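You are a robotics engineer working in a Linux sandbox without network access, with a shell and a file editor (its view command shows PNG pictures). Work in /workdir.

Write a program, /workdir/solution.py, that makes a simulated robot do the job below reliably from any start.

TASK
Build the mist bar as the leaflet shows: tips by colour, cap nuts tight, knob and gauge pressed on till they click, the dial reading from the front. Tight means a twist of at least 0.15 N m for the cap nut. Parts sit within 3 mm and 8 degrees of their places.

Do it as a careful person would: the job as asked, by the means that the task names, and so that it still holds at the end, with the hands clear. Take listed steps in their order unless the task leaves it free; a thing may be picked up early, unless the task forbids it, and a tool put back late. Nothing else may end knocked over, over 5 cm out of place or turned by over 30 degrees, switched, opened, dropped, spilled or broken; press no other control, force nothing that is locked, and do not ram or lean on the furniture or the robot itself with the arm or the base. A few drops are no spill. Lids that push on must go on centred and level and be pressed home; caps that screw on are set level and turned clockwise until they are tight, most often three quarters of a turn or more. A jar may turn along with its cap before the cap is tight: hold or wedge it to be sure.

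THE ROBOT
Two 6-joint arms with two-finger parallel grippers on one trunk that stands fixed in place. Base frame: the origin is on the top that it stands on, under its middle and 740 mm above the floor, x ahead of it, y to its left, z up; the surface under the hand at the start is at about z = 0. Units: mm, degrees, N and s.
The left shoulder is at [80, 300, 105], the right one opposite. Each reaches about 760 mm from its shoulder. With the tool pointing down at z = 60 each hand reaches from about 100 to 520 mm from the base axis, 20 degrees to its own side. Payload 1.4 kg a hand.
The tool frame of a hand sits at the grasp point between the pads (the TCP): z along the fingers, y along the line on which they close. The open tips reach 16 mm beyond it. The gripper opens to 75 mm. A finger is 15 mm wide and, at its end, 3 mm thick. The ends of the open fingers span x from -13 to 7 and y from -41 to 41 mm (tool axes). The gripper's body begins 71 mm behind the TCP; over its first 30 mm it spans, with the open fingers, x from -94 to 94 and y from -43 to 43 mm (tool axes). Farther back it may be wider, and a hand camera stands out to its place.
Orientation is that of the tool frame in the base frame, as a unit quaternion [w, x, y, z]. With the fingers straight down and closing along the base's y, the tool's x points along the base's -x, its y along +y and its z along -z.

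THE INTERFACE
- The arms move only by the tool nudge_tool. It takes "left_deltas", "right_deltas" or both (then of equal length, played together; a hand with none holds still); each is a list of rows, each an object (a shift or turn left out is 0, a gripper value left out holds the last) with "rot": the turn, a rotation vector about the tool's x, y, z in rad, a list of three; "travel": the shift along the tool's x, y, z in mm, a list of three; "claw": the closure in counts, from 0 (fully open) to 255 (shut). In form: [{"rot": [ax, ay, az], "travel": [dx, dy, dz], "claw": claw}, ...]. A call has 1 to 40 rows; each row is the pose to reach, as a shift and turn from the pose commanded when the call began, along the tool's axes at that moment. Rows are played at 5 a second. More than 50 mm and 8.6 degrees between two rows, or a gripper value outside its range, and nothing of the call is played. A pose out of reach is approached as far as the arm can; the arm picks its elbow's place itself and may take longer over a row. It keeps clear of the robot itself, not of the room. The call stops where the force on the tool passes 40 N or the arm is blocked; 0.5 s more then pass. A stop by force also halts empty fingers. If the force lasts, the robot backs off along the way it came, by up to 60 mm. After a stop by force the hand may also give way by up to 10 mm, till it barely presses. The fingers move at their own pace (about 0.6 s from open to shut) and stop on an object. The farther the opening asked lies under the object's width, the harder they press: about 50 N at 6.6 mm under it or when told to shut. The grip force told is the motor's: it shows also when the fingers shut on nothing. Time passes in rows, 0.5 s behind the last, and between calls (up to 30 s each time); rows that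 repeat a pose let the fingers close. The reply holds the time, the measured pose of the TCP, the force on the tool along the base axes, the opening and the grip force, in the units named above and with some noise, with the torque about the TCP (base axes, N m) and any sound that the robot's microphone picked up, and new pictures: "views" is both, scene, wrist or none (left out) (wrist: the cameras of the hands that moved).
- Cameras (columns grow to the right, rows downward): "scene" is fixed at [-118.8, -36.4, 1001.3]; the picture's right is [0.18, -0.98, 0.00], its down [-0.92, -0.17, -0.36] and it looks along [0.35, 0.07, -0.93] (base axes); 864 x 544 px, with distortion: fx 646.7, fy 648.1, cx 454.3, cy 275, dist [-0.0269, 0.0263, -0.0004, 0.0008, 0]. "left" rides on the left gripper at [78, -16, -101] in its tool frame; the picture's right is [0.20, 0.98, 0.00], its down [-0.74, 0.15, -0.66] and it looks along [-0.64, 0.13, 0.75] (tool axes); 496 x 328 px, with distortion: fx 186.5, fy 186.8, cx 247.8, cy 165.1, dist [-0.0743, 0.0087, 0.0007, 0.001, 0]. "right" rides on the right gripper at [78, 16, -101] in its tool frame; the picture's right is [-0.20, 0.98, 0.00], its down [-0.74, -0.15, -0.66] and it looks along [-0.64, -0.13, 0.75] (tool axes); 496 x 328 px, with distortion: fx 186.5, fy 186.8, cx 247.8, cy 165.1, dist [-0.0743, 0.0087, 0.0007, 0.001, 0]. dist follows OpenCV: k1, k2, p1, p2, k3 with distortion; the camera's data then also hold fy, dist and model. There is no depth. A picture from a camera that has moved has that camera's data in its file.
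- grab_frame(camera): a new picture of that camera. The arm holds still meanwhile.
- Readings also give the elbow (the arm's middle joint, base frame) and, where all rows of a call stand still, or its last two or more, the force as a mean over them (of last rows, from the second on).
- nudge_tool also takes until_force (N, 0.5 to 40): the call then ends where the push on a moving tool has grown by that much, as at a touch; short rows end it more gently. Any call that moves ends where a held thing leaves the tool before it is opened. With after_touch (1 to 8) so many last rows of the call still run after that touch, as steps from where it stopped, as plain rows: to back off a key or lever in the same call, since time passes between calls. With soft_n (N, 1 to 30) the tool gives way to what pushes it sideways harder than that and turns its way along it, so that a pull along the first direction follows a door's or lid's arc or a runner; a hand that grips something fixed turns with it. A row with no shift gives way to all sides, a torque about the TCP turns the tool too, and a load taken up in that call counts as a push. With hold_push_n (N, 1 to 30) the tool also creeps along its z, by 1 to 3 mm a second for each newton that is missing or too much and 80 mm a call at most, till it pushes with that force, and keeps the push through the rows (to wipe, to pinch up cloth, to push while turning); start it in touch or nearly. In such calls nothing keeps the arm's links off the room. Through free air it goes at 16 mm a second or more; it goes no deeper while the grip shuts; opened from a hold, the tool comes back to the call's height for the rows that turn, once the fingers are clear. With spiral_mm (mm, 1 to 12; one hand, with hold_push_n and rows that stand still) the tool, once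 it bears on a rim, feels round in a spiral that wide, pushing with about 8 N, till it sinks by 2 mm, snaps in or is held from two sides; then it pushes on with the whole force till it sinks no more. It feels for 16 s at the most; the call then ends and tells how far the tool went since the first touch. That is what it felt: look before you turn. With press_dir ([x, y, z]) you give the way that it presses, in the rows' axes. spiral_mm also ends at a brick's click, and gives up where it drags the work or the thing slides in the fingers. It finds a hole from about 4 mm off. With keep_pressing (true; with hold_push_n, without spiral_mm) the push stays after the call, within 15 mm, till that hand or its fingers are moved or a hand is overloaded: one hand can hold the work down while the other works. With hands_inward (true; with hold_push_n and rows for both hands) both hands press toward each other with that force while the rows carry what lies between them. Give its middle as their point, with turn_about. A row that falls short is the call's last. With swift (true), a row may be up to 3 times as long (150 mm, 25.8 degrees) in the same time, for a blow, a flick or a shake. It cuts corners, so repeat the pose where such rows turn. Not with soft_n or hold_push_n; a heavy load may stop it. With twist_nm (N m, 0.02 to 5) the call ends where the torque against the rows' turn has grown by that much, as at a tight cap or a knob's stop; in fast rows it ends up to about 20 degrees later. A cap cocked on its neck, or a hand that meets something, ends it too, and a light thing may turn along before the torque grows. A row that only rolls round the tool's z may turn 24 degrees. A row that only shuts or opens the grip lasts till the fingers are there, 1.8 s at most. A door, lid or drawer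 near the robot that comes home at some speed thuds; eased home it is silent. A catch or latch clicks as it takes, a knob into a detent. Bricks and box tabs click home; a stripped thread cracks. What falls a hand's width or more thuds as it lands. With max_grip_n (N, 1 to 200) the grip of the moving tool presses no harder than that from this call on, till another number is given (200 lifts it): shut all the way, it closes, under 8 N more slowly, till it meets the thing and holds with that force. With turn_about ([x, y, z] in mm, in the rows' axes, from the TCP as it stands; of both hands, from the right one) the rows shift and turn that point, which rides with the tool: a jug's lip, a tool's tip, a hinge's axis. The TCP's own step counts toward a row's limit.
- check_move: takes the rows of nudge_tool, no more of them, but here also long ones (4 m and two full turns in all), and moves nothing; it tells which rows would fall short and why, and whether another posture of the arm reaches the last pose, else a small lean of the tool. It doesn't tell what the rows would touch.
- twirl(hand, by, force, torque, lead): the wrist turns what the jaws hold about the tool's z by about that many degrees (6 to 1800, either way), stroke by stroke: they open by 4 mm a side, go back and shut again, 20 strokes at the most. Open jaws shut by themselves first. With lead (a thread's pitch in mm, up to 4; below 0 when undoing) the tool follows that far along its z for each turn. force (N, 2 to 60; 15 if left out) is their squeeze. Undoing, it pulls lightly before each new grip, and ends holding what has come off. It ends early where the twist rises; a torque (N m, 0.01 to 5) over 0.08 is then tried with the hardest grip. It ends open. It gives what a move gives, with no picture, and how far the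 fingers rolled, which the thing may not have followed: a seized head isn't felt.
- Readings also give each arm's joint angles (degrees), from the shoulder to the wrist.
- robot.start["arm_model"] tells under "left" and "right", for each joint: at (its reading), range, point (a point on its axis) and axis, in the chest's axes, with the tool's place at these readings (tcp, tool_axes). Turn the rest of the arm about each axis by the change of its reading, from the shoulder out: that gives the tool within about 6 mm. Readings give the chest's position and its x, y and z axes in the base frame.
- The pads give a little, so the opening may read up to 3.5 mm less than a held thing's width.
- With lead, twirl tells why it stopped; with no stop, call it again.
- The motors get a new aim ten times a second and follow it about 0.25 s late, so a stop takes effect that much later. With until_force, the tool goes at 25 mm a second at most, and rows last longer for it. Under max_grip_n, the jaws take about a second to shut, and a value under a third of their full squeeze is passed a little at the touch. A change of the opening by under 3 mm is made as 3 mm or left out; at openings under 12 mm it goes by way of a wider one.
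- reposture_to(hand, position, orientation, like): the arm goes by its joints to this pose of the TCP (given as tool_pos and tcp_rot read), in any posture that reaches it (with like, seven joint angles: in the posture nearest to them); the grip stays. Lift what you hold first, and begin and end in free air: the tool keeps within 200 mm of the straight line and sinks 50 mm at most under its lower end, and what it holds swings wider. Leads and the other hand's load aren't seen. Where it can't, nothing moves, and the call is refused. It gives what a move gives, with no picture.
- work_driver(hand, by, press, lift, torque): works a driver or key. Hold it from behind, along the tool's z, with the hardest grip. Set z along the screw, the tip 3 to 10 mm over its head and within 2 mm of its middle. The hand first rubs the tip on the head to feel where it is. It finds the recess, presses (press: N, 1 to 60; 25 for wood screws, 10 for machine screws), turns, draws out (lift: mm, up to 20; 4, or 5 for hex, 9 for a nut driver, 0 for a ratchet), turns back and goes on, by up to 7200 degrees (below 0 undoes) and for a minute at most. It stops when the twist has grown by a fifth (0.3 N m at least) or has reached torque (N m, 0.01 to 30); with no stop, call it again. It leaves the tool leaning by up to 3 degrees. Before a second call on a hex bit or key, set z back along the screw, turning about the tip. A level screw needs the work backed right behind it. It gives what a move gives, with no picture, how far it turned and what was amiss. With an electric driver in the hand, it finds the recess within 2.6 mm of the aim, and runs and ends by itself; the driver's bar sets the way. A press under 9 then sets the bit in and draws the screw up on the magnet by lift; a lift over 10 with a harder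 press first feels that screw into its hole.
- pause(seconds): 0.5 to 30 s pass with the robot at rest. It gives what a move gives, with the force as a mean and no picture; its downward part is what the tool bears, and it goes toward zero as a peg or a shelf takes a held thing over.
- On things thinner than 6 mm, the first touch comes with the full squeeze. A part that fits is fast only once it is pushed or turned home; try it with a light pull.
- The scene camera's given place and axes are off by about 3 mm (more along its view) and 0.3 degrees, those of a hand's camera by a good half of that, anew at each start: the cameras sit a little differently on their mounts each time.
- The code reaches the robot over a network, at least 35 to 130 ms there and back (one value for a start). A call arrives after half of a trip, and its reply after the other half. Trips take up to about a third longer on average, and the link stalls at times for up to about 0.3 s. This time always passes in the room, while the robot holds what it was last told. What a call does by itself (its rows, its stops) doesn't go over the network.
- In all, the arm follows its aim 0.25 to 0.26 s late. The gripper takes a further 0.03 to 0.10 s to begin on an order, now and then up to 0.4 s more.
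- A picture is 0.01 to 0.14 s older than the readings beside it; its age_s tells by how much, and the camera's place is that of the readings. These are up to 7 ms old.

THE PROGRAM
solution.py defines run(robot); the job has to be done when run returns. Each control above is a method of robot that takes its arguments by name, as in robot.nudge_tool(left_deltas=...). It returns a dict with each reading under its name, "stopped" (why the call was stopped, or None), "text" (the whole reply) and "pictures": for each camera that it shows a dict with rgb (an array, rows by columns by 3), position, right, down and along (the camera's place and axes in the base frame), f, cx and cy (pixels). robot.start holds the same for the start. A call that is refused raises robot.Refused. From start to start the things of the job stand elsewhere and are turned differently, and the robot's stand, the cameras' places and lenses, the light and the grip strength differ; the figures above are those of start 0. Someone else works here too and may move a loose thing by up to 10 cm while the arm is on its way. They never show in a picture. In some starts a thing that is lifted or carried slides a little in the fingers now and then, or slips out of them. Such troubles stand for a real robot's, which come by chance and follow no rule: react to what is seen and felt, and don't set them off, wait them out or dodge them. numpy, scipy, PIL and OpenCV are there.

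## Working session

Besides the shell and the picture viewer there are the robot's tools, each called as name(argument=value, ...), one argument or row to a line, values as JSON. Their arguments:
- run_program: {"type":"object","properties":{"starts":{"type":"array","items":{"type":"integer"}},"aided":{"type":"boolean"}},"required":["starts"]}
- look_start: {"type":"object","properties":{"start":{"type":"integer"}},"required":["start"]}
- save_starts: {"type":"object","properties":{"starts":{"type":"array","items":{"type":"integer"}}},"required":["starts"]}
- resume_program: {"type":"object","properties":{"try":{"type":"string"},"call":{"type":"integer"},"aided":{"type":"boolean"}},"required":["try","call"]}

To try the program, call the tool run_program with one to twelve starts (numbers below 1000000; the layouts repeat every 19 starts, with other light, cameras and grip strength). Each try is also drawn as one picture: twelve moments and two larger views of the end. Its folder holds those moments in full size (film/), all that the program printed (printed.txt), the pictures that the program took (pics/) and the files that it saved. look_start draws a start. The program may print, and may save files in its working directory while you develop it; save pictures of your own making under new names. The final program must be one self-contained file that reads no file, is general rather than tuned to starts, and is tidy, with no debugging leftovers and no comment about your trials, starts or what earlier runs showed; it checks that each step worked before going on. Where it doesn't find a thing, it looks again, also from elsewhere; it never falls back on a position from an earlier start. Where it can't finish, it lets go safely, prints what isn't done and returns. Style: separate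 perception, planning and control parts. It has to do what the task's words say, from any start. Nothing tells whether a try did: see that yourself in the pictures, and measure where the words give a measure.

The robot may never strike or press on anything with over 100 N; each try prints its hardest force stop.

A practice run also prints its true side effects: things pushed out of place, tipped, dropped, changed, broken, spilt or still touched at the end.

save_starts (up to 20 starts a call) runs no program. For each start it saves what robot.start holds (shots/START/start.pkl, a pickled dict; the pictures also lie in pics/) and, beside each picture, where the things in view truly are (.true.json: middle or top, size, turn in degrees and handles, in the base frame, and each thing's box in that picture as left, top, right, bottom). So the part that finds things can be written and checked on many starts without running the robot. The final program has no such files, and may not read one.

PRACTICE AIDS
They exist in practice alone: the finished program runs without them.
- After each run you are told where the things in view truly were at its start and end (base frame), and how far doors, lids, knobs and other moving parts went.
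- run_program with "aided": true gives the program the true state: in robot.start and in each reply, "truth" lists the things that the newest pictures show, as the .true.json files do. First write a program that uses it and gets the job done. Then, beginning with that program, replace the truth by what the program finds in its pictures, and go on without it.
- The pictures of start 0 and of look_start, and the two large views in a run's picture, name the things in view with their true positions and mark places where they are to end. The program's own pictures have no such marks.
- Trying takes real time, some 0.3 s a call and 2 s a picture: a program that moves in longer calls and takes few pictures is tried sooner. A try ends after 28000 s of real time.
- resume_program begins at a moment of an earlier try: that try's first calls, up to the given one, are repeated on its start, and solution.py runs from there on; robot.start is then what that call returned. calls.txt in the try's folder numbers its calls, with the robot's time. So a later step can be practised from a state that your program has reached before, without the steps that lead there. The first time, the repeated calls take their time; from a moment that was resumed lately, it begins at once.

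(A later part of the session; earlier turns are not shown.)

View /workdir/tmp/m.png

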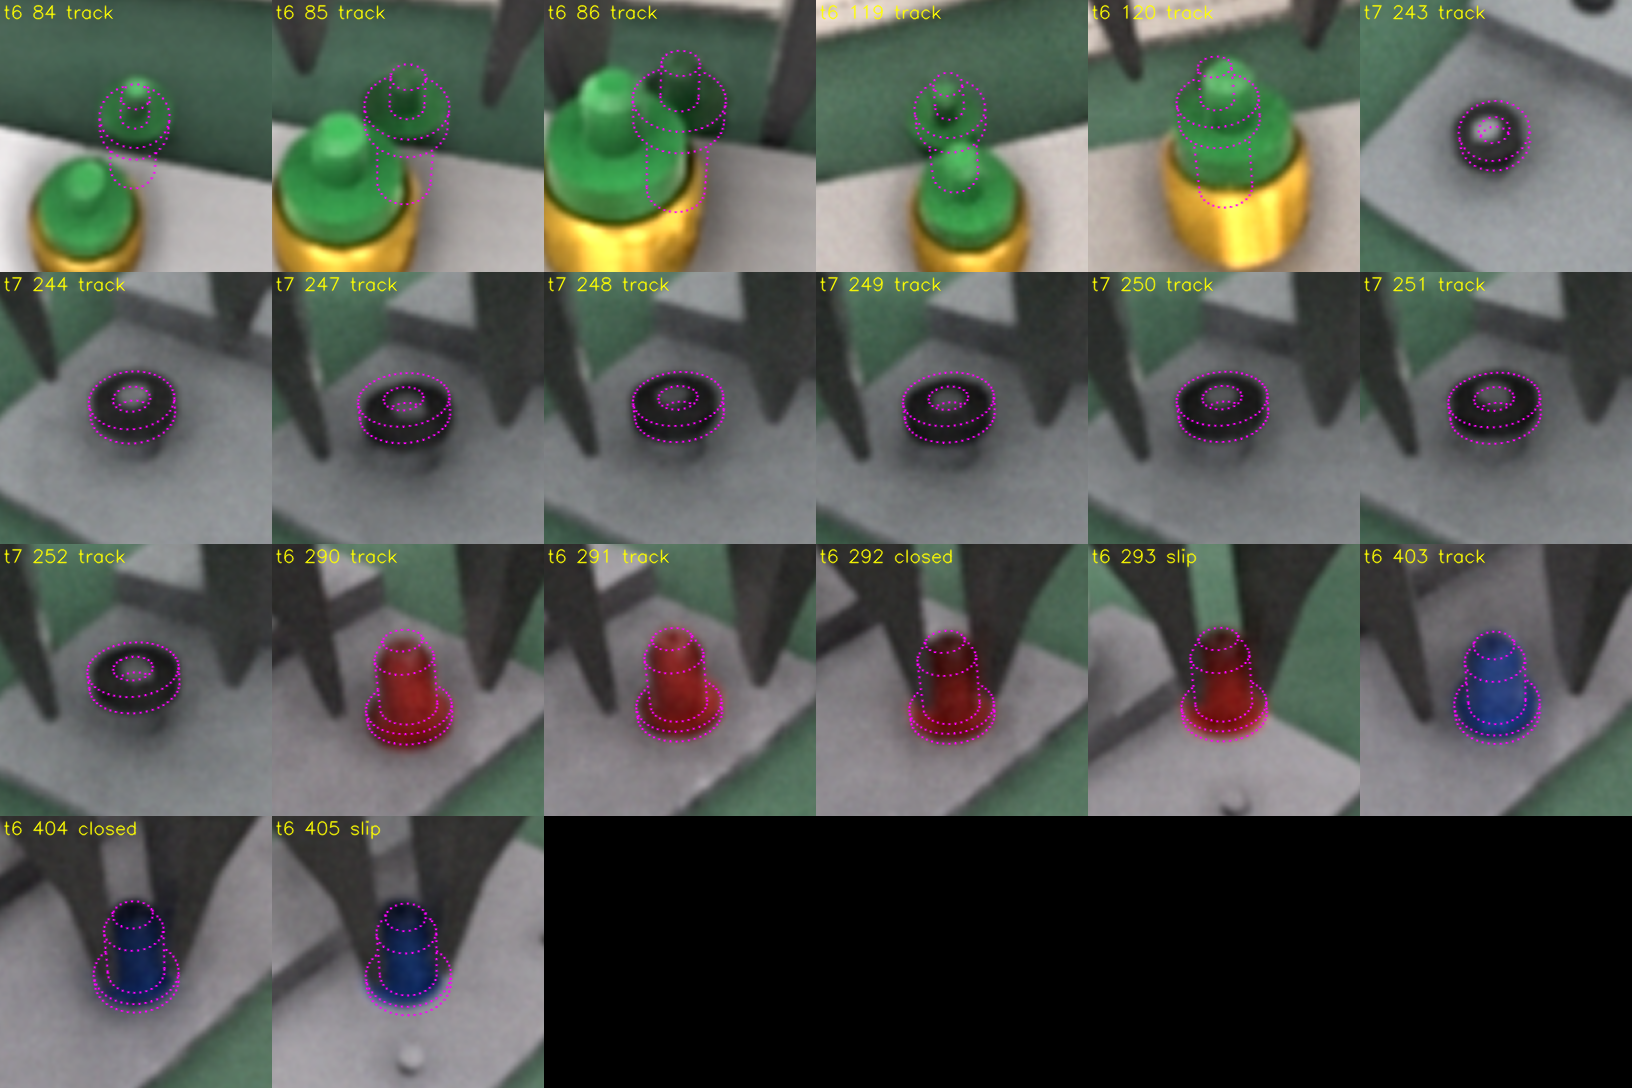

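```bash
cd /workdir; ls; wc -l src/*; cat build.sh; cat ed.py
```

```text
__pycache__
bak
build.sh
cal0.py
crop.py
dev0.py
dev_solution.py
devkit.py
ed.py
final.py
kin0.py
lab.py
lastpics.py
mist.py
mont.py
pics
rep.py
runs
shots
solution.py
src
start0
t1.py
t10.py
t11.py
t12.py
t13.py
t14.py
t15.py
t16.py
t17.py
t18.py
t2.py
t3.py
t4.py
t5.py
t6.py
t7.py
t8.py
t9.py
tmp
u1.py
u10.py
u11.py
u2.py
u3.py
u4.py
u5.py
u6.py
u7.py
u8.py
u9.py
v1.py
v2.py
v3.py
v4.py
v5.py
vis0.py
w1.py
w2.py
w3.py
w4.py
w5.py
w6.py
x1.py
x2.py
x3.py
x4.py
x5.py
x6.py
x7.py
x8.py
y1.py
y2.py
y3.py
y4.py
   249 src/a_geometry.py
   221 src/b_models.py
   289 src/c_pictures.py
   152 src/d_calibration.py
   415 src/e_things.py
   260 src/f_planning.py
   183 src/g_control.py
    88 src/h_skills.py
   304 src/i_handling.py
    73 src/j_job.py
  2234 total
#!/bin/bash
cd /workdir && cat src/[a-z]_*.py > mist.py && grep -v '#DEV' mist.py > final.py
def edit(p,*pairs):
    p=p if '/' in p or p.endswith('.py') else __import__('glob').glob(f'/workdir/src/{p}_*.py')[0]
    s=open(p).read()
    for a,b in pairs:
        if isinstance(a,tuple):
            assert s.count(a[0])==1,(p,a[0],s.count(a[0]))
            i=s.index(a[0]);j=s.index(a[1],i) if a[1] else len(s);s=s[:i]+b+s[j:]
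        else:
            assert s.count(a)==1,(p,a,s.count(a))
            s=s.replace(a,b)
    open(p,'w').write(s)
```

```bash
cd /workdir; cat src/a*.py src/b*.py src/c*.py
```

```text
"""Builds the mist bar with a two-armed robot.

The joint readings are some degrees off, so the program first calibrates both
arms against the bar and then steers each grasp and insertion by the hand cameras.

Parts of this file: geometry, models, perception, planning, control, the job.
Lengths are in mm, angles in radians, and poses are 4 x 4 matrices.
"""
import contextlib
import itertools
from dataclasses import dataclass, field
from functools import cached_property, lru_cache
from operator import itemgetter

import cv2
import numpy as np
from scipy import ndimage
from scipy.spatial import ConvexHull
from scipy.spatial.transform import Rotation

# =============================================================================
# Geometry
# =============================================================================

X_AXIS, Y_AXIS, Z_AXIS = np.eye(3)
rad, deg, norm = np.radians, np.degrees, np.linalg.norm


def unit(v):
    return v / np.maximum(norm(v, axis=-1, keepdims=True), 1e-12)


def wrap(angle):
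    return (angle + np.pi) % (2 * np.pi) - np.pi


def turn(vector):
    """Rotation matrix of a rotation vector."""
    return cv2.Rodrigues(np.asarray(vector, float))[0]


def turn_vector(matrix):
    return Rotation.from_matrix(matrix).as_rotvec()


def turn_onto(a, b):
    """The smallest rotation that takes the unit vector a to the unit vector b."""
    axis = np.cross(a, b)
    if norm(axis) < 1e-9:
        return np.eye(3) if a @ b > 0 else turn(np.pi * unit(np.cross(a, np.roll(a, 1) + 0.1)))
    return turn(unit(axis) * angle_between(a, b))


def angle_between(a, b):
    return np.arctan2(norm(np.cross(a, b)), a @ b)


def heading_of(v):
    return np.arctan2(v[..., 1], v[..., 0])


def squared_up(rows):
    """The rotation whose axes are nearest to three rounded unit vectors."""
    return Rotation.from_matrix(np.array(rows, float).T).as_matrix()


def pose(position=(0, 0, 0), rotation=None):
    result = np.eye(4)
    result[:3, 3] = position
    if rotation is not None:
        result[:3, :3] = rotation
    return result


def flat_pose(x, y, yaw, z=0.0):
    return pose((x, y, z), turn(yaw * Z_AXIS))


def inverse(frame):
    return pose(-frame[:3, 3] @ frame[:3, :3], frame[:3, :3].T)


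def apply(frame, points):
    return np.asarray(points, float) @ frame[:3, :3].T + frame[:3, 3]


def shifted(frames, shift):
    result = np.array(frames)
    result[..., :3, 3] += shift
    return result


def raised(frames, height):
    return shifted(frames, height * Z_AXIS)


def moved(frame, step):
    """The frame shifted by step[:3] and turned about its own origin by step[3:]."""
    return pose(frame[:3, 3] + step[:3], turn(step[3:]) @ frame[:3, :3])


def step_between(start, end):
    """The step for which moved(start, step) is end."""
    return np.r_[end[:3, 3] - start[:3, 3], turn_vector(end[:3, :3] @ start[:3, :3].T)]


def flat_distance(a, b):
    return norm(np.asarray(a)[..., :2] - np.asarray(b)[..., :2], axis=-1)


def points_along(start, end, gap):
    """Points about `gap` apart between two ends, and their common direction."""
    count = max(1, int(round(norm(end - start) / gap)))
    share = (np.arange(count)[:, None] + 0.5) / count
    return start + share * (end - start), np.tile(unit(end - start), (count, 1))


def jacobian(function, x, delta=1e-4):
    value = function(x)
    return value, np.stack([(function(x + e) - value) / delta for e in delta * np.eye(len(x))], -1)


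class Turned:
    """A solid of revolution about z.

    Each row of the profile is a radius, a height and the material of the band
    that leads there from the row before.
    """

    def __init__(self, *rows):
        self.profile = np.array([row[:2] for row in rows], float)
        self.materials = [row[2] for row in rows[1:]]
        self.radius = self.profile[:, 0].max()
        self.bottom, self.top = self.profile[:, 1].min(), self.profile[:, 1].max()
        self.middle = np.array([0, 0, (self.bottom + self.top) / 2])
        self.bound = np.hypot(self.radius, (self.top - self.bottom) / 2)
        (r0, z0), (r1, z1) = self.profile[:-1].T, self.profile[1:].T
        z1 = np.where(z1 == z0, z0 + 0.01, z1)  # a flat ring counts as a very flat cone
        self.slope = (r1 - r0) / (z1 - z0)
        self.start = r0, z0
        self.span = np.minimum(z0, z1), np.maximum(z0, z1)

    def cast(self, eye, rays):
        """Distance along each unit ray to the surface (inf for a miss), and the band hit."""
        level = self.start[0] + self.slope * (eye[2] - self.start[1])
        rise = self.slope * rays[:, 2:]
        a = (rays[:, :2] ** 2).sum(1, keepdims=True) - rise ** 2
        b = (rays[:, :2] @ eye[:2])[:, None] - level * rise
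        with np.errstate(invalid="ignore", divide="ignore"):
            root = np.sqrt(b * b - a * (eye[:2] @ eye[:2] - level ** 2))
            distance = np.stack([-b - root, -b + root]) / a
            height = eye[2] + distance * rays[:, 2:]
            hit = (distance > 0) & (height >= self.span[0]) & (height <= self.span[1])
        distance = np.where(hit, distance, np.inf).min(0)
        return distance.min(1), distance.argmin(1)

    def edges(self, eye, gap):
        """Points and directions along the rims, and along the silhouette as seen from `eye`."""
        pieces = []
        for r, z in np.unique(self.profile[self.profile[:, 0] > 1], axis=0):
            angle = np.linspace(0, 2 * np.pi, max(8, int(2 * np.pi * r / gap)), endpoint=False)
            ring = np.c_[np.cos(angle), np.sin(angle), 0 * angle]
            pieces.append((r * ring + z * Z_AXIS, np.cross(Z_AXIS, ring)))
        aside = max(norm(eye[:2]), 1e-6)
        for (r0, z0), (r1, z1) in zip(self.profile, self.profile[1:]):
            lean = (r0 + (r1 - r0) * (eye[2] - z0) / (z1 - z0)) / aside if z1 - z0 > 1.5 else 1
            if abs(lean) < 0.95:
                for angle in heading_of(eye) + np.arccos(lean) * np.array([-1, 1]):
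                    out = np.array([np.cos(angle), np.sin(angle), 0])
                    pieces.append(points_along(r0 * out + z0 * Z_AXIS, r1 * out + z1 * Z_AXIS,
                                               gap * norm(eye) / aside))
        return tuple(map(np.vstack, zip(*pieces)))

    def rests(self):
        """The ways in which it can rest on a level surface: its axis' lean and its middle's height."""
        section = np.vstack([self.profile, self.profile * (-1, 1)]) - (0, self.middle[2])
        hull = ConvexHull(section)
        for ends, (out, up, offset) in zip(section[hull.simplices], hull.equations):
            reach = ends @ (-up, out)
            if out > -1e-6 and min(-reach.min(), reach.max()) > 0.22 * -offset:
                yield abs(np.arctan2(out, -up)), -offset

    def distance(self, points):
        """Signed distance from the enclosing cylinder."""
        beside = norm(points[..., :2], axis=-1) - self.radius
        beyond = np.abs(points[..., 2] - self.middle[2]) - (self.top - self.bottom) / 2
        return np.maximum(beside, beyond)


class Convex:
    """The convex hull of some corners."""

    def __init__(self, corners):
        self.corners = np.array(corners, float)
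        self.hull = ConvexHull(self.corners)
        self.planes = np.unique(self.hull.equations.round(6), axis=0)
        self.middle = self.corners.mean(0)
        self.bound = norm(self.corners - self.middle, axis=1).max()

    def cast(self, eye, rays):
        slope = rays @ self.planes[:, :3].T
        with np.errstate(invalid="ignore", divide="ignore"):
            distance = -(self.planes[:, :3] @ eye + self.planes[:, 3]) / slope
        enter = np.where(slope < 0, distance, -np.inf).max(1)
        leave = np.where(slope >= 0, distance, np.inf).min(1)
        return np.where((enter < leave) & (enter > 0), enter, np.inf), np.zeros(len(rays), int)

    def edges(self, eye, gap):
        """Points and directions along the silhouette as seen from `eye`."""
        facing = self.hull.equations[:, :3] @ eye + self.hull.equations[:, 3] > 0
        faces, sides = np.nonzero(facing[:, None] & ~facing[self.hull.neighbors])
        pieces = [points_along(*self.corners[np.delete(self.hull.simplices[face], side)], gap)
                  for face, side in zip(faces, sides)]
        return tuple(map(np.vstack, zip(*pieces)))

    def distance(self, points):
        """Signed distance from the nearest face's plane."""
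        return (points @ self.planes[:, :3].T + self.planes[:, 3]).max(-1)

    def surface(self, gap):
        """Points that cover the surface, at most about `gap` apart."""
        points = [self.corners[self.hull.vertices]]
        for triangle in self.corners[self.hull.simplices]:
            count = int(np.ceil(norm(triangle - np.roll(triangle, 1, 0), axis=1).max() / gap))
            weights = [(i, j, count - i - j) for i in range(count + 1) for j in range(count + 1 - i)]
            points.append(np.array(weights) @ triangle / count)
        points = np.vstack(points)
        _, kept = np.unique((points / gap).round(), axis=0, return_index=True)
        return np.vstack([self.corners[self.hull.vertices], points[kept]])


def box(xs, ys, zs):
    return Convex(list(itertools.product(xs, ys, zs)))


def cylinder(radius, height):
    return Turned((0, 0), (radius, 0, None), (radius, height, None), (0, height, None))


def clearances(points, solids, most=30.0):
    """The distance of each point from some solids, each given with its pose; `most` if it is farther."""
    flat = points.reshape(-1, 3)
    least, low, high = np.full(len(flat), most), flat.min(0), flat.max(0)
    for solid, frame in solids:
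        middle, reach = apply(frame, solid.middle), solid.bound + most
        if norm(middle - middle.clip(low, high)) < reach:
            near = np.flatnonzero(((flat - middle) ** 2).sum(1) < reach ** 2)
            least[near] = np.minimum(least[near], solid.distance(apply(inverse(frame), flat[near])))
    return least.reshape(points.shape[:-1])


# =============================================================================
# Models of the parts, the fixtures and the robot
# =============================================================================

@dataclass(frozen=True)
class Grip:
    """How the fingers take a part."""
    height: float   # of the place where the pads take it, from its foot
    depth: float    # how far the fingertips reach beyond that place
    width: float
    force: float


@dataclass(frozen=True)
class Fit:
    """The heights of a part's foot on its way onto the bar."""
    entry: float    # where it stands on a rim if it is off centre
    release: float  # where the hand lets go
    seat: float


@dataclass(frozen=True, eq=False)
class Kind:
    """A kind of part. Its frame has z along its axis, from its foot up."""
    name: str
    count: int
    colour: str     # the material by which it is found
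    grip: Grip
    fit: Fit
    shape: Turned


TIP_COLOURS = ("red", "yellow", "blue")
TIPS = {colour: Kind(colour + " tip", 1, colour, Grip(10, 3, 11.5, 25), Fit(62, 57, 57), Turned(
    (0, 12), (3.6, 12, colour), (3.6, 0, colour), (8.4, 0, colour), (8.4, 2.5, colour), (5.6, 2.5, colour),
    (5.6, 14, colour), (3.7, 17.8, colour), (0, 17.8, colour))) for colour in TIP_COLOURS}
STRAINER = Kind("strainer", 3, "green", Grip(24.5, 5, 17, 25), Fit(48, 33, 26), Turned(
    (0, 0), (4.3, 0, "steel"), (5.8, 1.6, "steel"), (5.8, 21.2, "steel"), (8.3, 21.2, "green"), (8.3, 26.6, "green"),
    (3.4, 26.6, "green"), (3.3, 34.8, "green"), (0, 34.8, "green")))
SEAL = Kind("seal", 3, "black", Grip(2, 1.8, 17, 14), Fit(62, 54, 53), Turned(
    (3.7, 0), (8.5, 0, "black"), (8.5, 3.7, "black"), (3.7, 3.7, "black"), (3.7, 0, "black")))
NUT = Kind("cap nut", 3, "black", Grip(18, 5, 32, 30), Fit(48, 41, 37.5), Turned(
    (11.5, 0), (15.7, 0, "black"), (15.7, 24.7, "black"), (6, 24.7, "black"), (6, 22, "black"), (11.5, 22, "black"),
    (11.5, 0, "black")))
SPOOL = Kind("spool", 1, "brass", Grip(21, 5, 14, 30), Fit(48, 35, 22), Turned(
    (0, 0.5), (6.7, 0.5, "brass"), (6.9, 5.7, "brass"), (6.9, 7.7, "black"), (6.9, 17.8, "brass"), (6.9, 19.8, "black"),
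    (6.9, 26, "brass"), (3, 26, "brass"), (3, 38, "brass"), (0, 38, "brass")))
KNOB = Kind("knob", 1, "orange", Grip(11, 6, 34, 45), Fit(60, 48, 48), Turned(
    (0, 0), (16.5, 0, "orange"), (16.5, 15.5, "orange"), (15, 18, "orange"), (0, 18, "orange")))
GAUGE = Kind("gauge", 1, "white", Grip(30, 8, 40, 45), Fit(48, 34, 34), Turned(
    (0, 0), (5, 0, "brass"), (5, 14, "brass"), (8, 14, "brass"), (8, 22, "brass"), (19.8, 22, "steel"),
    (19.8, 37.5, "steel"), (0, 37.5, "white")))
NEEDLE_ANGLE = rad(133)  # from the top of the dial, which is the gauge's x
KINDS = (GAUGE, KNOB, NUT, STRAINER, *TIPS.values(), SPOOL, SEAL)
FASTENED = NUT, KNOB, GAUGE  # the others drop into place

# The bar's frame lies on the table under its middle, with x away from the robot.
BAR_TOP, PORT_TOP = 33.0, 47.0
VALVE_PORT, NOZZLE_PORTS, GAUGE_PORT = 0, (1, 2, 3), 4
PORT_PLACES = np.array([(7, y, PORT_TOP) for y in (125, 60, 0, -60, -125)])
PORT_SHAPES = [Turned(foot, (*shoulder, "brass"), (bore, 0, "brass"), (bore, -30, "brass")) for foot, shoulder, bore in (
    ((12.3, -14), (12.3, -0.2), 7.7), *[((11, -12.3), (10.2, 1.5), 6.5)] * 3, ((12.3, -14), (12.3, 0), 5.8))]
PATCH_PLACES = np.array([(-18.5, y, BAR_TOP) for y in (60, 0, -60)])
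BAR_BLOCKS = [box((-25, 25), (-160, 160), (0, BAR_TOP)), box((16, 62), (82, 102), (0, 46)),
              box((16, 62), (-102, -82), (0, 46)), box((-9, 9), (160, 195), (0, 25))]


@dataclass(frozen=True)
class BoardLayout:
    """What a board carries. Its x runs along its length, and its raised strip lies at positive y."""
    holes: list   # the open ones in the strip
    pegs: list    # each a solid with its pose
    seats: list   # each a kind and where its foot is when the board holds it


BOARD_SIZE, STRIP_TOP = (170, 100), 14
BOARD_BLOCKS = [(box((-85, 85), (-50, 50), (0, 4)), pose()), (box((-85, 85), (6, 50), (0, STRIP_TOP)), pose())]
BOARD_LAYOUTS = [
    BoardLayout([(x, 28, STRIP_TOP) for x in (-55, 0, 55)], [(cylinder(3, 17), pose((x, -26, 0))) for x in (-55, 0, 55)],
                [(SEAL, (x, -26, 12)) for x in (-55, 0, 55)]),
    BoardLayout([(-45, 28, STRIP_TOP)], [(cylinder(3, 12), pose((x, -32, 0))) for x in (-55, 0, 55)],
                [(GAUGE, (40, 28, 4))])]

# The leaflet leans back from its lower edge, which runs along its frame's y.
LEAFLET_WIDTH = 420
LEAFLET_BLOCK = Convex([(x, y, z) for y in (-LEAFLET_WIDTH / 2, LEAFLET_WIDTH / 2)
                        for x, z in ((0, 0), (195, 0), (130, 265), (195, 265))])

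TABLE_HALF_WIDTH = 600  # the bar is in the table's middle
MAST, ARM_FOOT = cylinder(52, 1000), cylinder(56, 160)

# The gripper, in the tool's frame. A finger's pad lies in the plane y = 0.
FINGER_REACH = 15.5
FINGERTIP = [(6.6, 0, 14.8), (-4.8, 0, 15), (6.6, 2.7, 14.8), (-4.8, 2.7, 15),
             (6.6, 0, -12), (-27, 0, -12), (6.8, 7.3, -12), (-12, 7.3, -12)]
FINGER_SHANK = FINGERTIP[4:] + [(7, 0, -62), (-76, 0, -62), (7, 28, -62), (-76, 14, -62)]
< truncated lines 348-463 >
... def solve(self, targets, joints=None):
        """Joint readings at which the tool truly comes nearest to the targets."""
        joints = self.posture_for(targets) if joints is None else joints
        targets, (low, high) = shifted(targets, -self.drift(self.errors)), self.usable_limits()
        for rounds in (14, 3):
            error = self.true_joints(joints, self.errors) - joints
            joints = self.solve_read(targets, joints + error, (low + error, high + error), rounds) - error
        return joints


# =============================================================================
# Perception: pictures, colours and outlines
# =============================================================================

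# Colours as log(red / green), log(blue / green) and log brightness, each relative to the table's.
PALETTE = [
    ("table", 0.0, 0.0, 0.0), ("table", 0.0, 0.0, -0.5),
    ("grey", 0.31, 0.21, 0.39), ("grey", 0.31, 0.21, 0.15), ("white", 0.34, 0.15, 0.7),
    ("black", 0.32, 0.19, -0.5), ("black", 0.25, 0.14, -1.2), ("steel", 0.17, 0.09, -0.15),
    ("green", -0.4, -0.36, -0.25), ("orange", 0.9, -0.62, 0.0), ("orange", 0.9, -0.62, -0.7),
    ("red", 1.25, 0.1, -0.35), ("blue", -0.1, 0.75, -0.25), ("yellow", 0.48, -1.15, 0.1),
    ("brass", 0.52, -0.62, -0.1), ("brass", 0.45, -0.7, -0.9), ("brass", 0.15, -0.8, -0.7)]
COLOURS = list(dict.fromkeys(entry[0] for entry in PALETTE))
BRIGHTNESS_WEIGHT = 0.4
# How much a pixel of another colour still speaks for a material.
LOOK_ALIKES = {"yellow": {"brass": 0.7}, "brass": {"yellow": 0.8, "black": 0.3, "steel": 0.2, "orange": 0.4},
               "steel": {"grey": 0.8, "black": 0.6, "white": 0.5, "table": 0.3}, "white": {"grey": 0.3, "steel": 0.2},
               "black": {"steel": 0.3}, "orange": {"brass": 0.4}}


@lru_cache(maxsize=None)
def credit_for(material):
    """For each colour, how well it fits a material, from 0 to 1."""
    return np.array([1.0 if colour == material else LOOK_ALIKES.get(material, {}).get(colour, 0.0)
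                     for colour in COLOURS], "f4")


class Lens:
    """Maps between points in a camera's frame and its pixels."""

    def __init__(self, data):
        self.focal = np.array([data["f"], data["fy"]])
        self.centre = np.array([data["cx"], data["cy"]])
        self.distortion = np.array(data["dist"], float)
        self.height, self.width = data["rgb"].shape[:2]
        matrix = np.array([[data["f"], 0, data["cx"]], [0, data["fy"], data["cy"]], [0, 0, 1]])
        grid = np.mgrid[:self.height, :self.width][::-1].reshape(2, -1).T.astype(float)
        plane = cv2.undistortPoints(grid[:, None], matrix, self.distortion)[:, 0]
        self.rays = unit(np.c_[plane, np.ones(len(plane))]).reshape(self.height, self.width, 3)

    def pixels(self, points):
        depth = np.maximum(points[..., 2], 1e-3)
        x, y = points[..., 0] / depth, points[..., 1] / depth
        k1, k2, p1, p2, k3 = self.distortion
        square = np.minimum(x * x + y * y, 6.0)
        gain = 1 + square * (k1 + square * (k2 + square * k3))
        bent = np.stack([x * gain + 2 * p1 * x * y + p2 * (square + 2 * x * x),
                         y * gain + 2 * p2 * x * y + p1 * (square + 2 * y * y)], -1)
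        return bent.clip(-9, 9) * self.focal + self.centre

    def ray(self, pixel):
        return unit(np.array([ndimage.map_coordinates(self.rays[..., i], np.c_[pixel[::-1]], order=1, mode="nearest")[0]
                              for i in range(3)]))

    def shows(self, pixels, margin=0):
        return ((pixels >= margin) & (pixels <= np.array([self.width, self.height]) - 1 - margin)).all(-1)


class Picture:
    """A hand camera's picture. Its pose follows the arm's newest calibration."""

    def __init__(self, rgb, lens, arm, joints, opening):
        self.rgb, self.lens, self.arm, self.joints, self.opening = rgb, lens, arm, joints, opening
        self.play, self.placed_by = np.zeros(6), None

    @property
    def camera(self):
        if self.placed_by is not self.arm.errors:
            self.placed_by, self.place = self.arm.errors, self.arm.tool(self.joints + self.play) @ self.arm.mount()
        return self.place

    @property
    def tool(self):
        return self.camera @ inverse(self.arm.mount())

    @property
    def eye(self):
        return self.camera[:3, 3]

    def pixels(self, points):
        return self.lens.pixels((np.asarray(points, float) - self.eye) @ self.camera[:3, :3])

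    def ray(self, pixel):
        return self.camera[:3, :3] @ self.lens.ray(pixel)

    def at_height(self, pixel, height):
        """The point at that height which the pixel shows."""
        ray = self.ray(pixel)
        return self.eye + ray * (height - self.eye[2]) / min(ray[2], -0.05)

    def mm_per_pixel(self, point):
        return norm(point - self.eye) / self.lens.focal[0]

    def gripper(self):
        tool = self.tool
        return [(solid, tool @ frame) for solid, frame in gripper_solids(self.opening)]

    @cached_property
    def table_colour(self):
        sample = self.rgb[::3, ::3].reshape(-1, 3).astype("f4")
        greenish = (sample[:, 1] > 1.15 * sample[:, 0]) & (sample[:, 1] > 1.03 * sample[:, 2]) & (sample[:, 1] > 40)
        rough = np.median(sample[greenish], 0) if greenish.sum() > 50 else np.array([80, 112, 92], "f4")
        return rough.astype("f4")

    @cached_property
    def colours(self):
        """The index in COLOURS of each pixel."""
        logs = np.log((cv2.GaussianBlur(self.rgb.astype("f4"), (0, 0), 0.6) + 4) / (self.table_colour + 4))
        features = logs @ np.array([[1, -1, 0], [0, -1, 1], [BRIGHTNESS_WEIGHT / 3] * 3], "f4").T
        samples = np.array([entry[1:] for entry in PALETTE], "f4") * (1, 1, BRIGHTNESS_WEIGHT)
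        nearest = (features @ samples.T - (samples ** 2).sum(1) / 2).argmax(-1)
        return np.array([COLOURS.index(entry[0]) for entry in PALETTE], "u1")[nearest]


@lru_cache(maxsize=12)
def smoothed(picture):
    """The picture at a standard brightness, and the products of its gradients."""
    image = cv2.GaussianBlur(picture.rgb.astype("f4"), (0, 0), 0.6) * (110 / picture.table_colour[1])
    across, down = cv2.Sobel(image, cv2.CV_32F, 1, 0) / 8, cv2.Sobel(image, cv2.CV_32F, 0, 1) / 8
    return image, np.dstack([(across * across).sum(2), (across * down).sum(2), (down * down).sum(2)])


def nearest_hit(eye, rays, solids):
    """Distance along each ray to the first of some solids, each given with its pose."""
    nearest = np.full(len(rays), np.inf)
    for solid, frame in solids:
        towards = apply(frame, solid.middle) - eye
        near = np.flatnonzero(towards @ towards - np.maximum(rays @ towards, 0) ** 2 < solid.bound ** 2)
        if len(near):
            distance, _ = solid.cast(apply(inverse(frame), eye), rays[near] @ frame[:3, :3])
            nearest[near] = np.minimum(nearest[near], distance)
    return nearest


@dataclass
class Outline:
    """The visible edges of a solid at some pose, as a picture should show them."""
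    points: np.ndarray    # in the solid's frame
    pixels: np.ndarray
    normals: np.ndarray
    share: float          # of the edges that nothing else hides


def outline_of(picture, solid, frame, others):
    gap = 1.5 * picture.mm_per_pixel(apply(frame, solid.middle))
    points, tangents = solid.edges(apply(inverse(frame), picture.eye), gap)
    placed = apply(frame, points)
    rays, distances = unit(placed - picture.eye), norm(placed - picture.eye, axis=1)
    pixels = picture.pixels(placed)
    along = unit(picture.pixels(apply(frame, points + 0.01 * tangents)) - pixels)
    own = nearest_hit(picture.eye, rays, [(solid, frame)]) > distances - 1.0
    clear = own & picture.lens.shows(pixels, 5)
    for side in (-1, 1):
        beside = unit(rays + side * 1.2 / picture.lens.focal[0] * picture.camera[:3, 0])
        clear &= nearest_hit(picture.eye, beside, others) > distances - 1.5
    return Outline(points[clear], pixels[clear], along[clear, ::-1] * (1, -1), clear.sum() / max(own.sum(), 1))


def edge_scores(picture, outline, reach):
    """For each whole-pixel shift up to `reach`, how well the picture's edges follow the outline (-1 to 1)."""
    shifts = np.arange(-reach, reach + 1)
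    columns, rows = outline.pixels.round().astype(int).T
    products = smoothed(picture)[1][(rows[:, None, None] + shifts[:, None]).clip(0, picture.lens.height - 1),
                                    (columns[:, None, None] + shifts).clip(0, picture.lens.width - 1)]
    x, y = outline.normals.T
    across = np.einsum("nijk,nk->nij", products, np.c_[x * x, 2 * x * y, y * y].astype("f4"))
    whole = products[..., 0] + products[..., 2]
    return ((2 * across - whole) / (whole + 50)).mean(0)


def edge_offsets(picture, pixels, normals, reach=1.5):
    """How far along its normal the picture's edge lies from each pixel, and how distinct it is (0 to 1)."""
    steps = np.arange(-reach - 1, reach + 1.01, 0.5)
    lines = pixels[:, None] + steps[:, None] * normals[:, None]
    along = 0.6 * normals[:, None, ::-1] * (1, -1)
    profiles = sum(cv2.remap(smoothed(picture)[0], (lines + side * along).astype("f4"), None, cv2.INTER_CUBIC)
                   for side in (-1, 1)) / 2
    slopes = norm(profiles[:, 2:] - profiles[:, :-2], axis=2)
    before, here, after = slopes[:, :-2], slopes[:, 1:-1], slopes[:, 2:]
    merit = np.sqrt(here) * ((here >= before) & (here >= after)) * np.exp(-0.75 * (steps[2:-2] / reach) ** 2)
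    best = np.arange(len(pixels)), merit.argmax(1)
    between = 0.25 * (before - after)[best] / np.minimum((before - 2 * here + after)[best], -1e-6)
    weights = ((here[best] - 4) / 14).clip(0, 1) * (merit[best] > 0)
    return steps[2:-2][best[1]] + between.clip(-0.25, 0.25), weights


def colour_scores(picture, shape, frame, others, reach):
    """For each whole-pixel shift up to `reach`, how well the colours fit a part at that pose (up to 1)."""
    middle = apply(frame, shape.middle)
    size = int(1.5 * shape.bound / picture.mm_per_pixel(middle)) + 4
    column, row = picture.pixels(middle).round().astype(int)
    rows, columns = (np.arange(at - size - reach, at + size + reach + 1).clip(0, count - 1)
                     for at, count in ((row, picture.lens.height), (column, picture.lens.width)))
    inner = np.ix_(rows[reach:len(rows) - reach], columns[reach:len(columns) - reach])
    rays = picture.lens.rays[inner].reshape(-1, 3) @ picture.camera[:3, :3].T
    distance, bands = shape.cast(apply(inverse(frame), picture.eye), rays @ frame[:3, :3])
    square = (2 * size + 1,) * 2
    inside = np.isfinite(distance).reshape(square)
    behind = np.where(np.isfinite(distance), distance - 1.5, norm(middle - picture.eye) + shape.bound)
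    free = (nearest_hit(picture.eye, rays, others) > behind).reshape(square)
    shown, seen = inside & free, picture.colours[np.ix_(rows, columns)]
    scores = np.zeros((2 * reach + 1,) * 2, "f4")
    for material in set(shape.materials):
        mine = (np.array(shape.materials)[bands] == material).reshape(square) & shown
        weights = mine.astype("f4")
        if material != "steel":
            weights -= 0.8 * (ndimage.binary_dilation(mine, iterations=4) & free
                              & ~ndimage.binary_dilation(inside))
        scores += cv2.matchTemplate(credit_for(material)[seen], weights, cv2.TM_CCORR)
    return scores / max(shown.sum(), 1)


@dataclass
class Sighting:
    """Where a picture shows the middle of a solid."""
    picture: Picture
    point: np.ndarray       # where that middle was expected
    pixel: np.ndarray
    precision: np.ndarray   # inverse covariance of the pixel
    edge_score: float
    colour_score: float
    share: float

    @property
    def score(self):
        return self.edge_score + self.colour_score


def sight(picture, solid, frame, others, reach, least_share=0.3):
    """Looks for a solid up to `reach` pixels from where it should be; None if too little of it is in view."""
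    middle = apply(frame, solid.middle)
    if not picture.lens.shows(picture.pixels(middle), 6):
        return None
    outline = outline_of(picture, solid, frame, others)
    if outline.share < least_share or len(outline.pixels) < 10:
        return None
    edges = edge_scores(picture, outline, reach)
    colours = colour_scores(picture, solid, frame, others, reach) if isinstance(solid, Turned) else 0 * edges
    best = np.unravel_index((edges + colours).argmax(), edges.shape)
    shift = np.array(best[::-1], float) - reach
    for _ in range(2):
        offsets, weights = edge_offsets(picture, outline.pixels + shift, outline.normals)
        step = np.zeros(2)
        for _ in range(4):
            trust = weights / (1 + ((offsets - outline.normals @ step) / 0.7) ** 2)
            information = outline.normals.T @ (trust[:, None] * outline.normals) + np.eye(2)
            step = np.linalg.solve(information, outline.normals.T @ (trust * offsets))
        shift += step
    precision = np.linalg.inv(0.5 * np.linalg.inv(information) + 0.12 ** 2 * np.eye(2))
    return Sighting(picture, middle, picture.pixels(middle) + shift, precision,
                    float(edges[best]), float(colours[best]), outline.share)


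def match(picture, shape, frame, others):
    """How well a part at exactly this pose explains the picture's edges and colours (up to 2)."""
    outline = outline_of(picture, shape, frame, others)
    if len(outline.pixels) < 10:
        return 0.0
    offsets, weights = edge_offsets(picture, outline.pixels, outline.normals)
    return (weights * np.exp(-(offsets / 0.6) ** 2 / 2)).mean() + colour_scores(picture, shape, frame, others, 0)[0, 0]


def fitted(picture, shape, frame, others, motions):
    """The pose near `frame` whose outline lies on the picture's edges.

    `motions` are the steps that the pose may take, each of about its likely size.
    """
    amounts = np.zeros(len(motions))
    for reach in (2.5, 1.5, 1.5):
        outline = outline_of(picture, shape, moved(frame, amounts @ motions), others)
        if len(outline.pixels) < 10:
            break
        offsets, weights = edge_offsets(picture, outline.pixels, outline.normals, reach)
        _, slopes = jacobian(lambda each: (picture.pixels(apply(moved(frame, each @ motions), outline.points))
                                           * outline.normals).sum(1), amounts)
        step = 0 * amounts
        for _ in range(4):
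            trust = weights / (1 + ((offsets - slopes @ step) / 0.7) ** 2)
            step = np.linalg.solve(slopes.T @ (trust[:, None] * slopes) + np.eye(len(step)),
                                   slopes.T @ (trust * offsets) - amounts)
        amounts = amounts + step
    return moved(frame, amounts @ motions)


def pivot(frame, point, axis):
    """The step of a frame that turns it about an axis through a point, by the axis' length."""
    return np.r_[np.cross(axis, frame[:3, 3] - point), axis]
```

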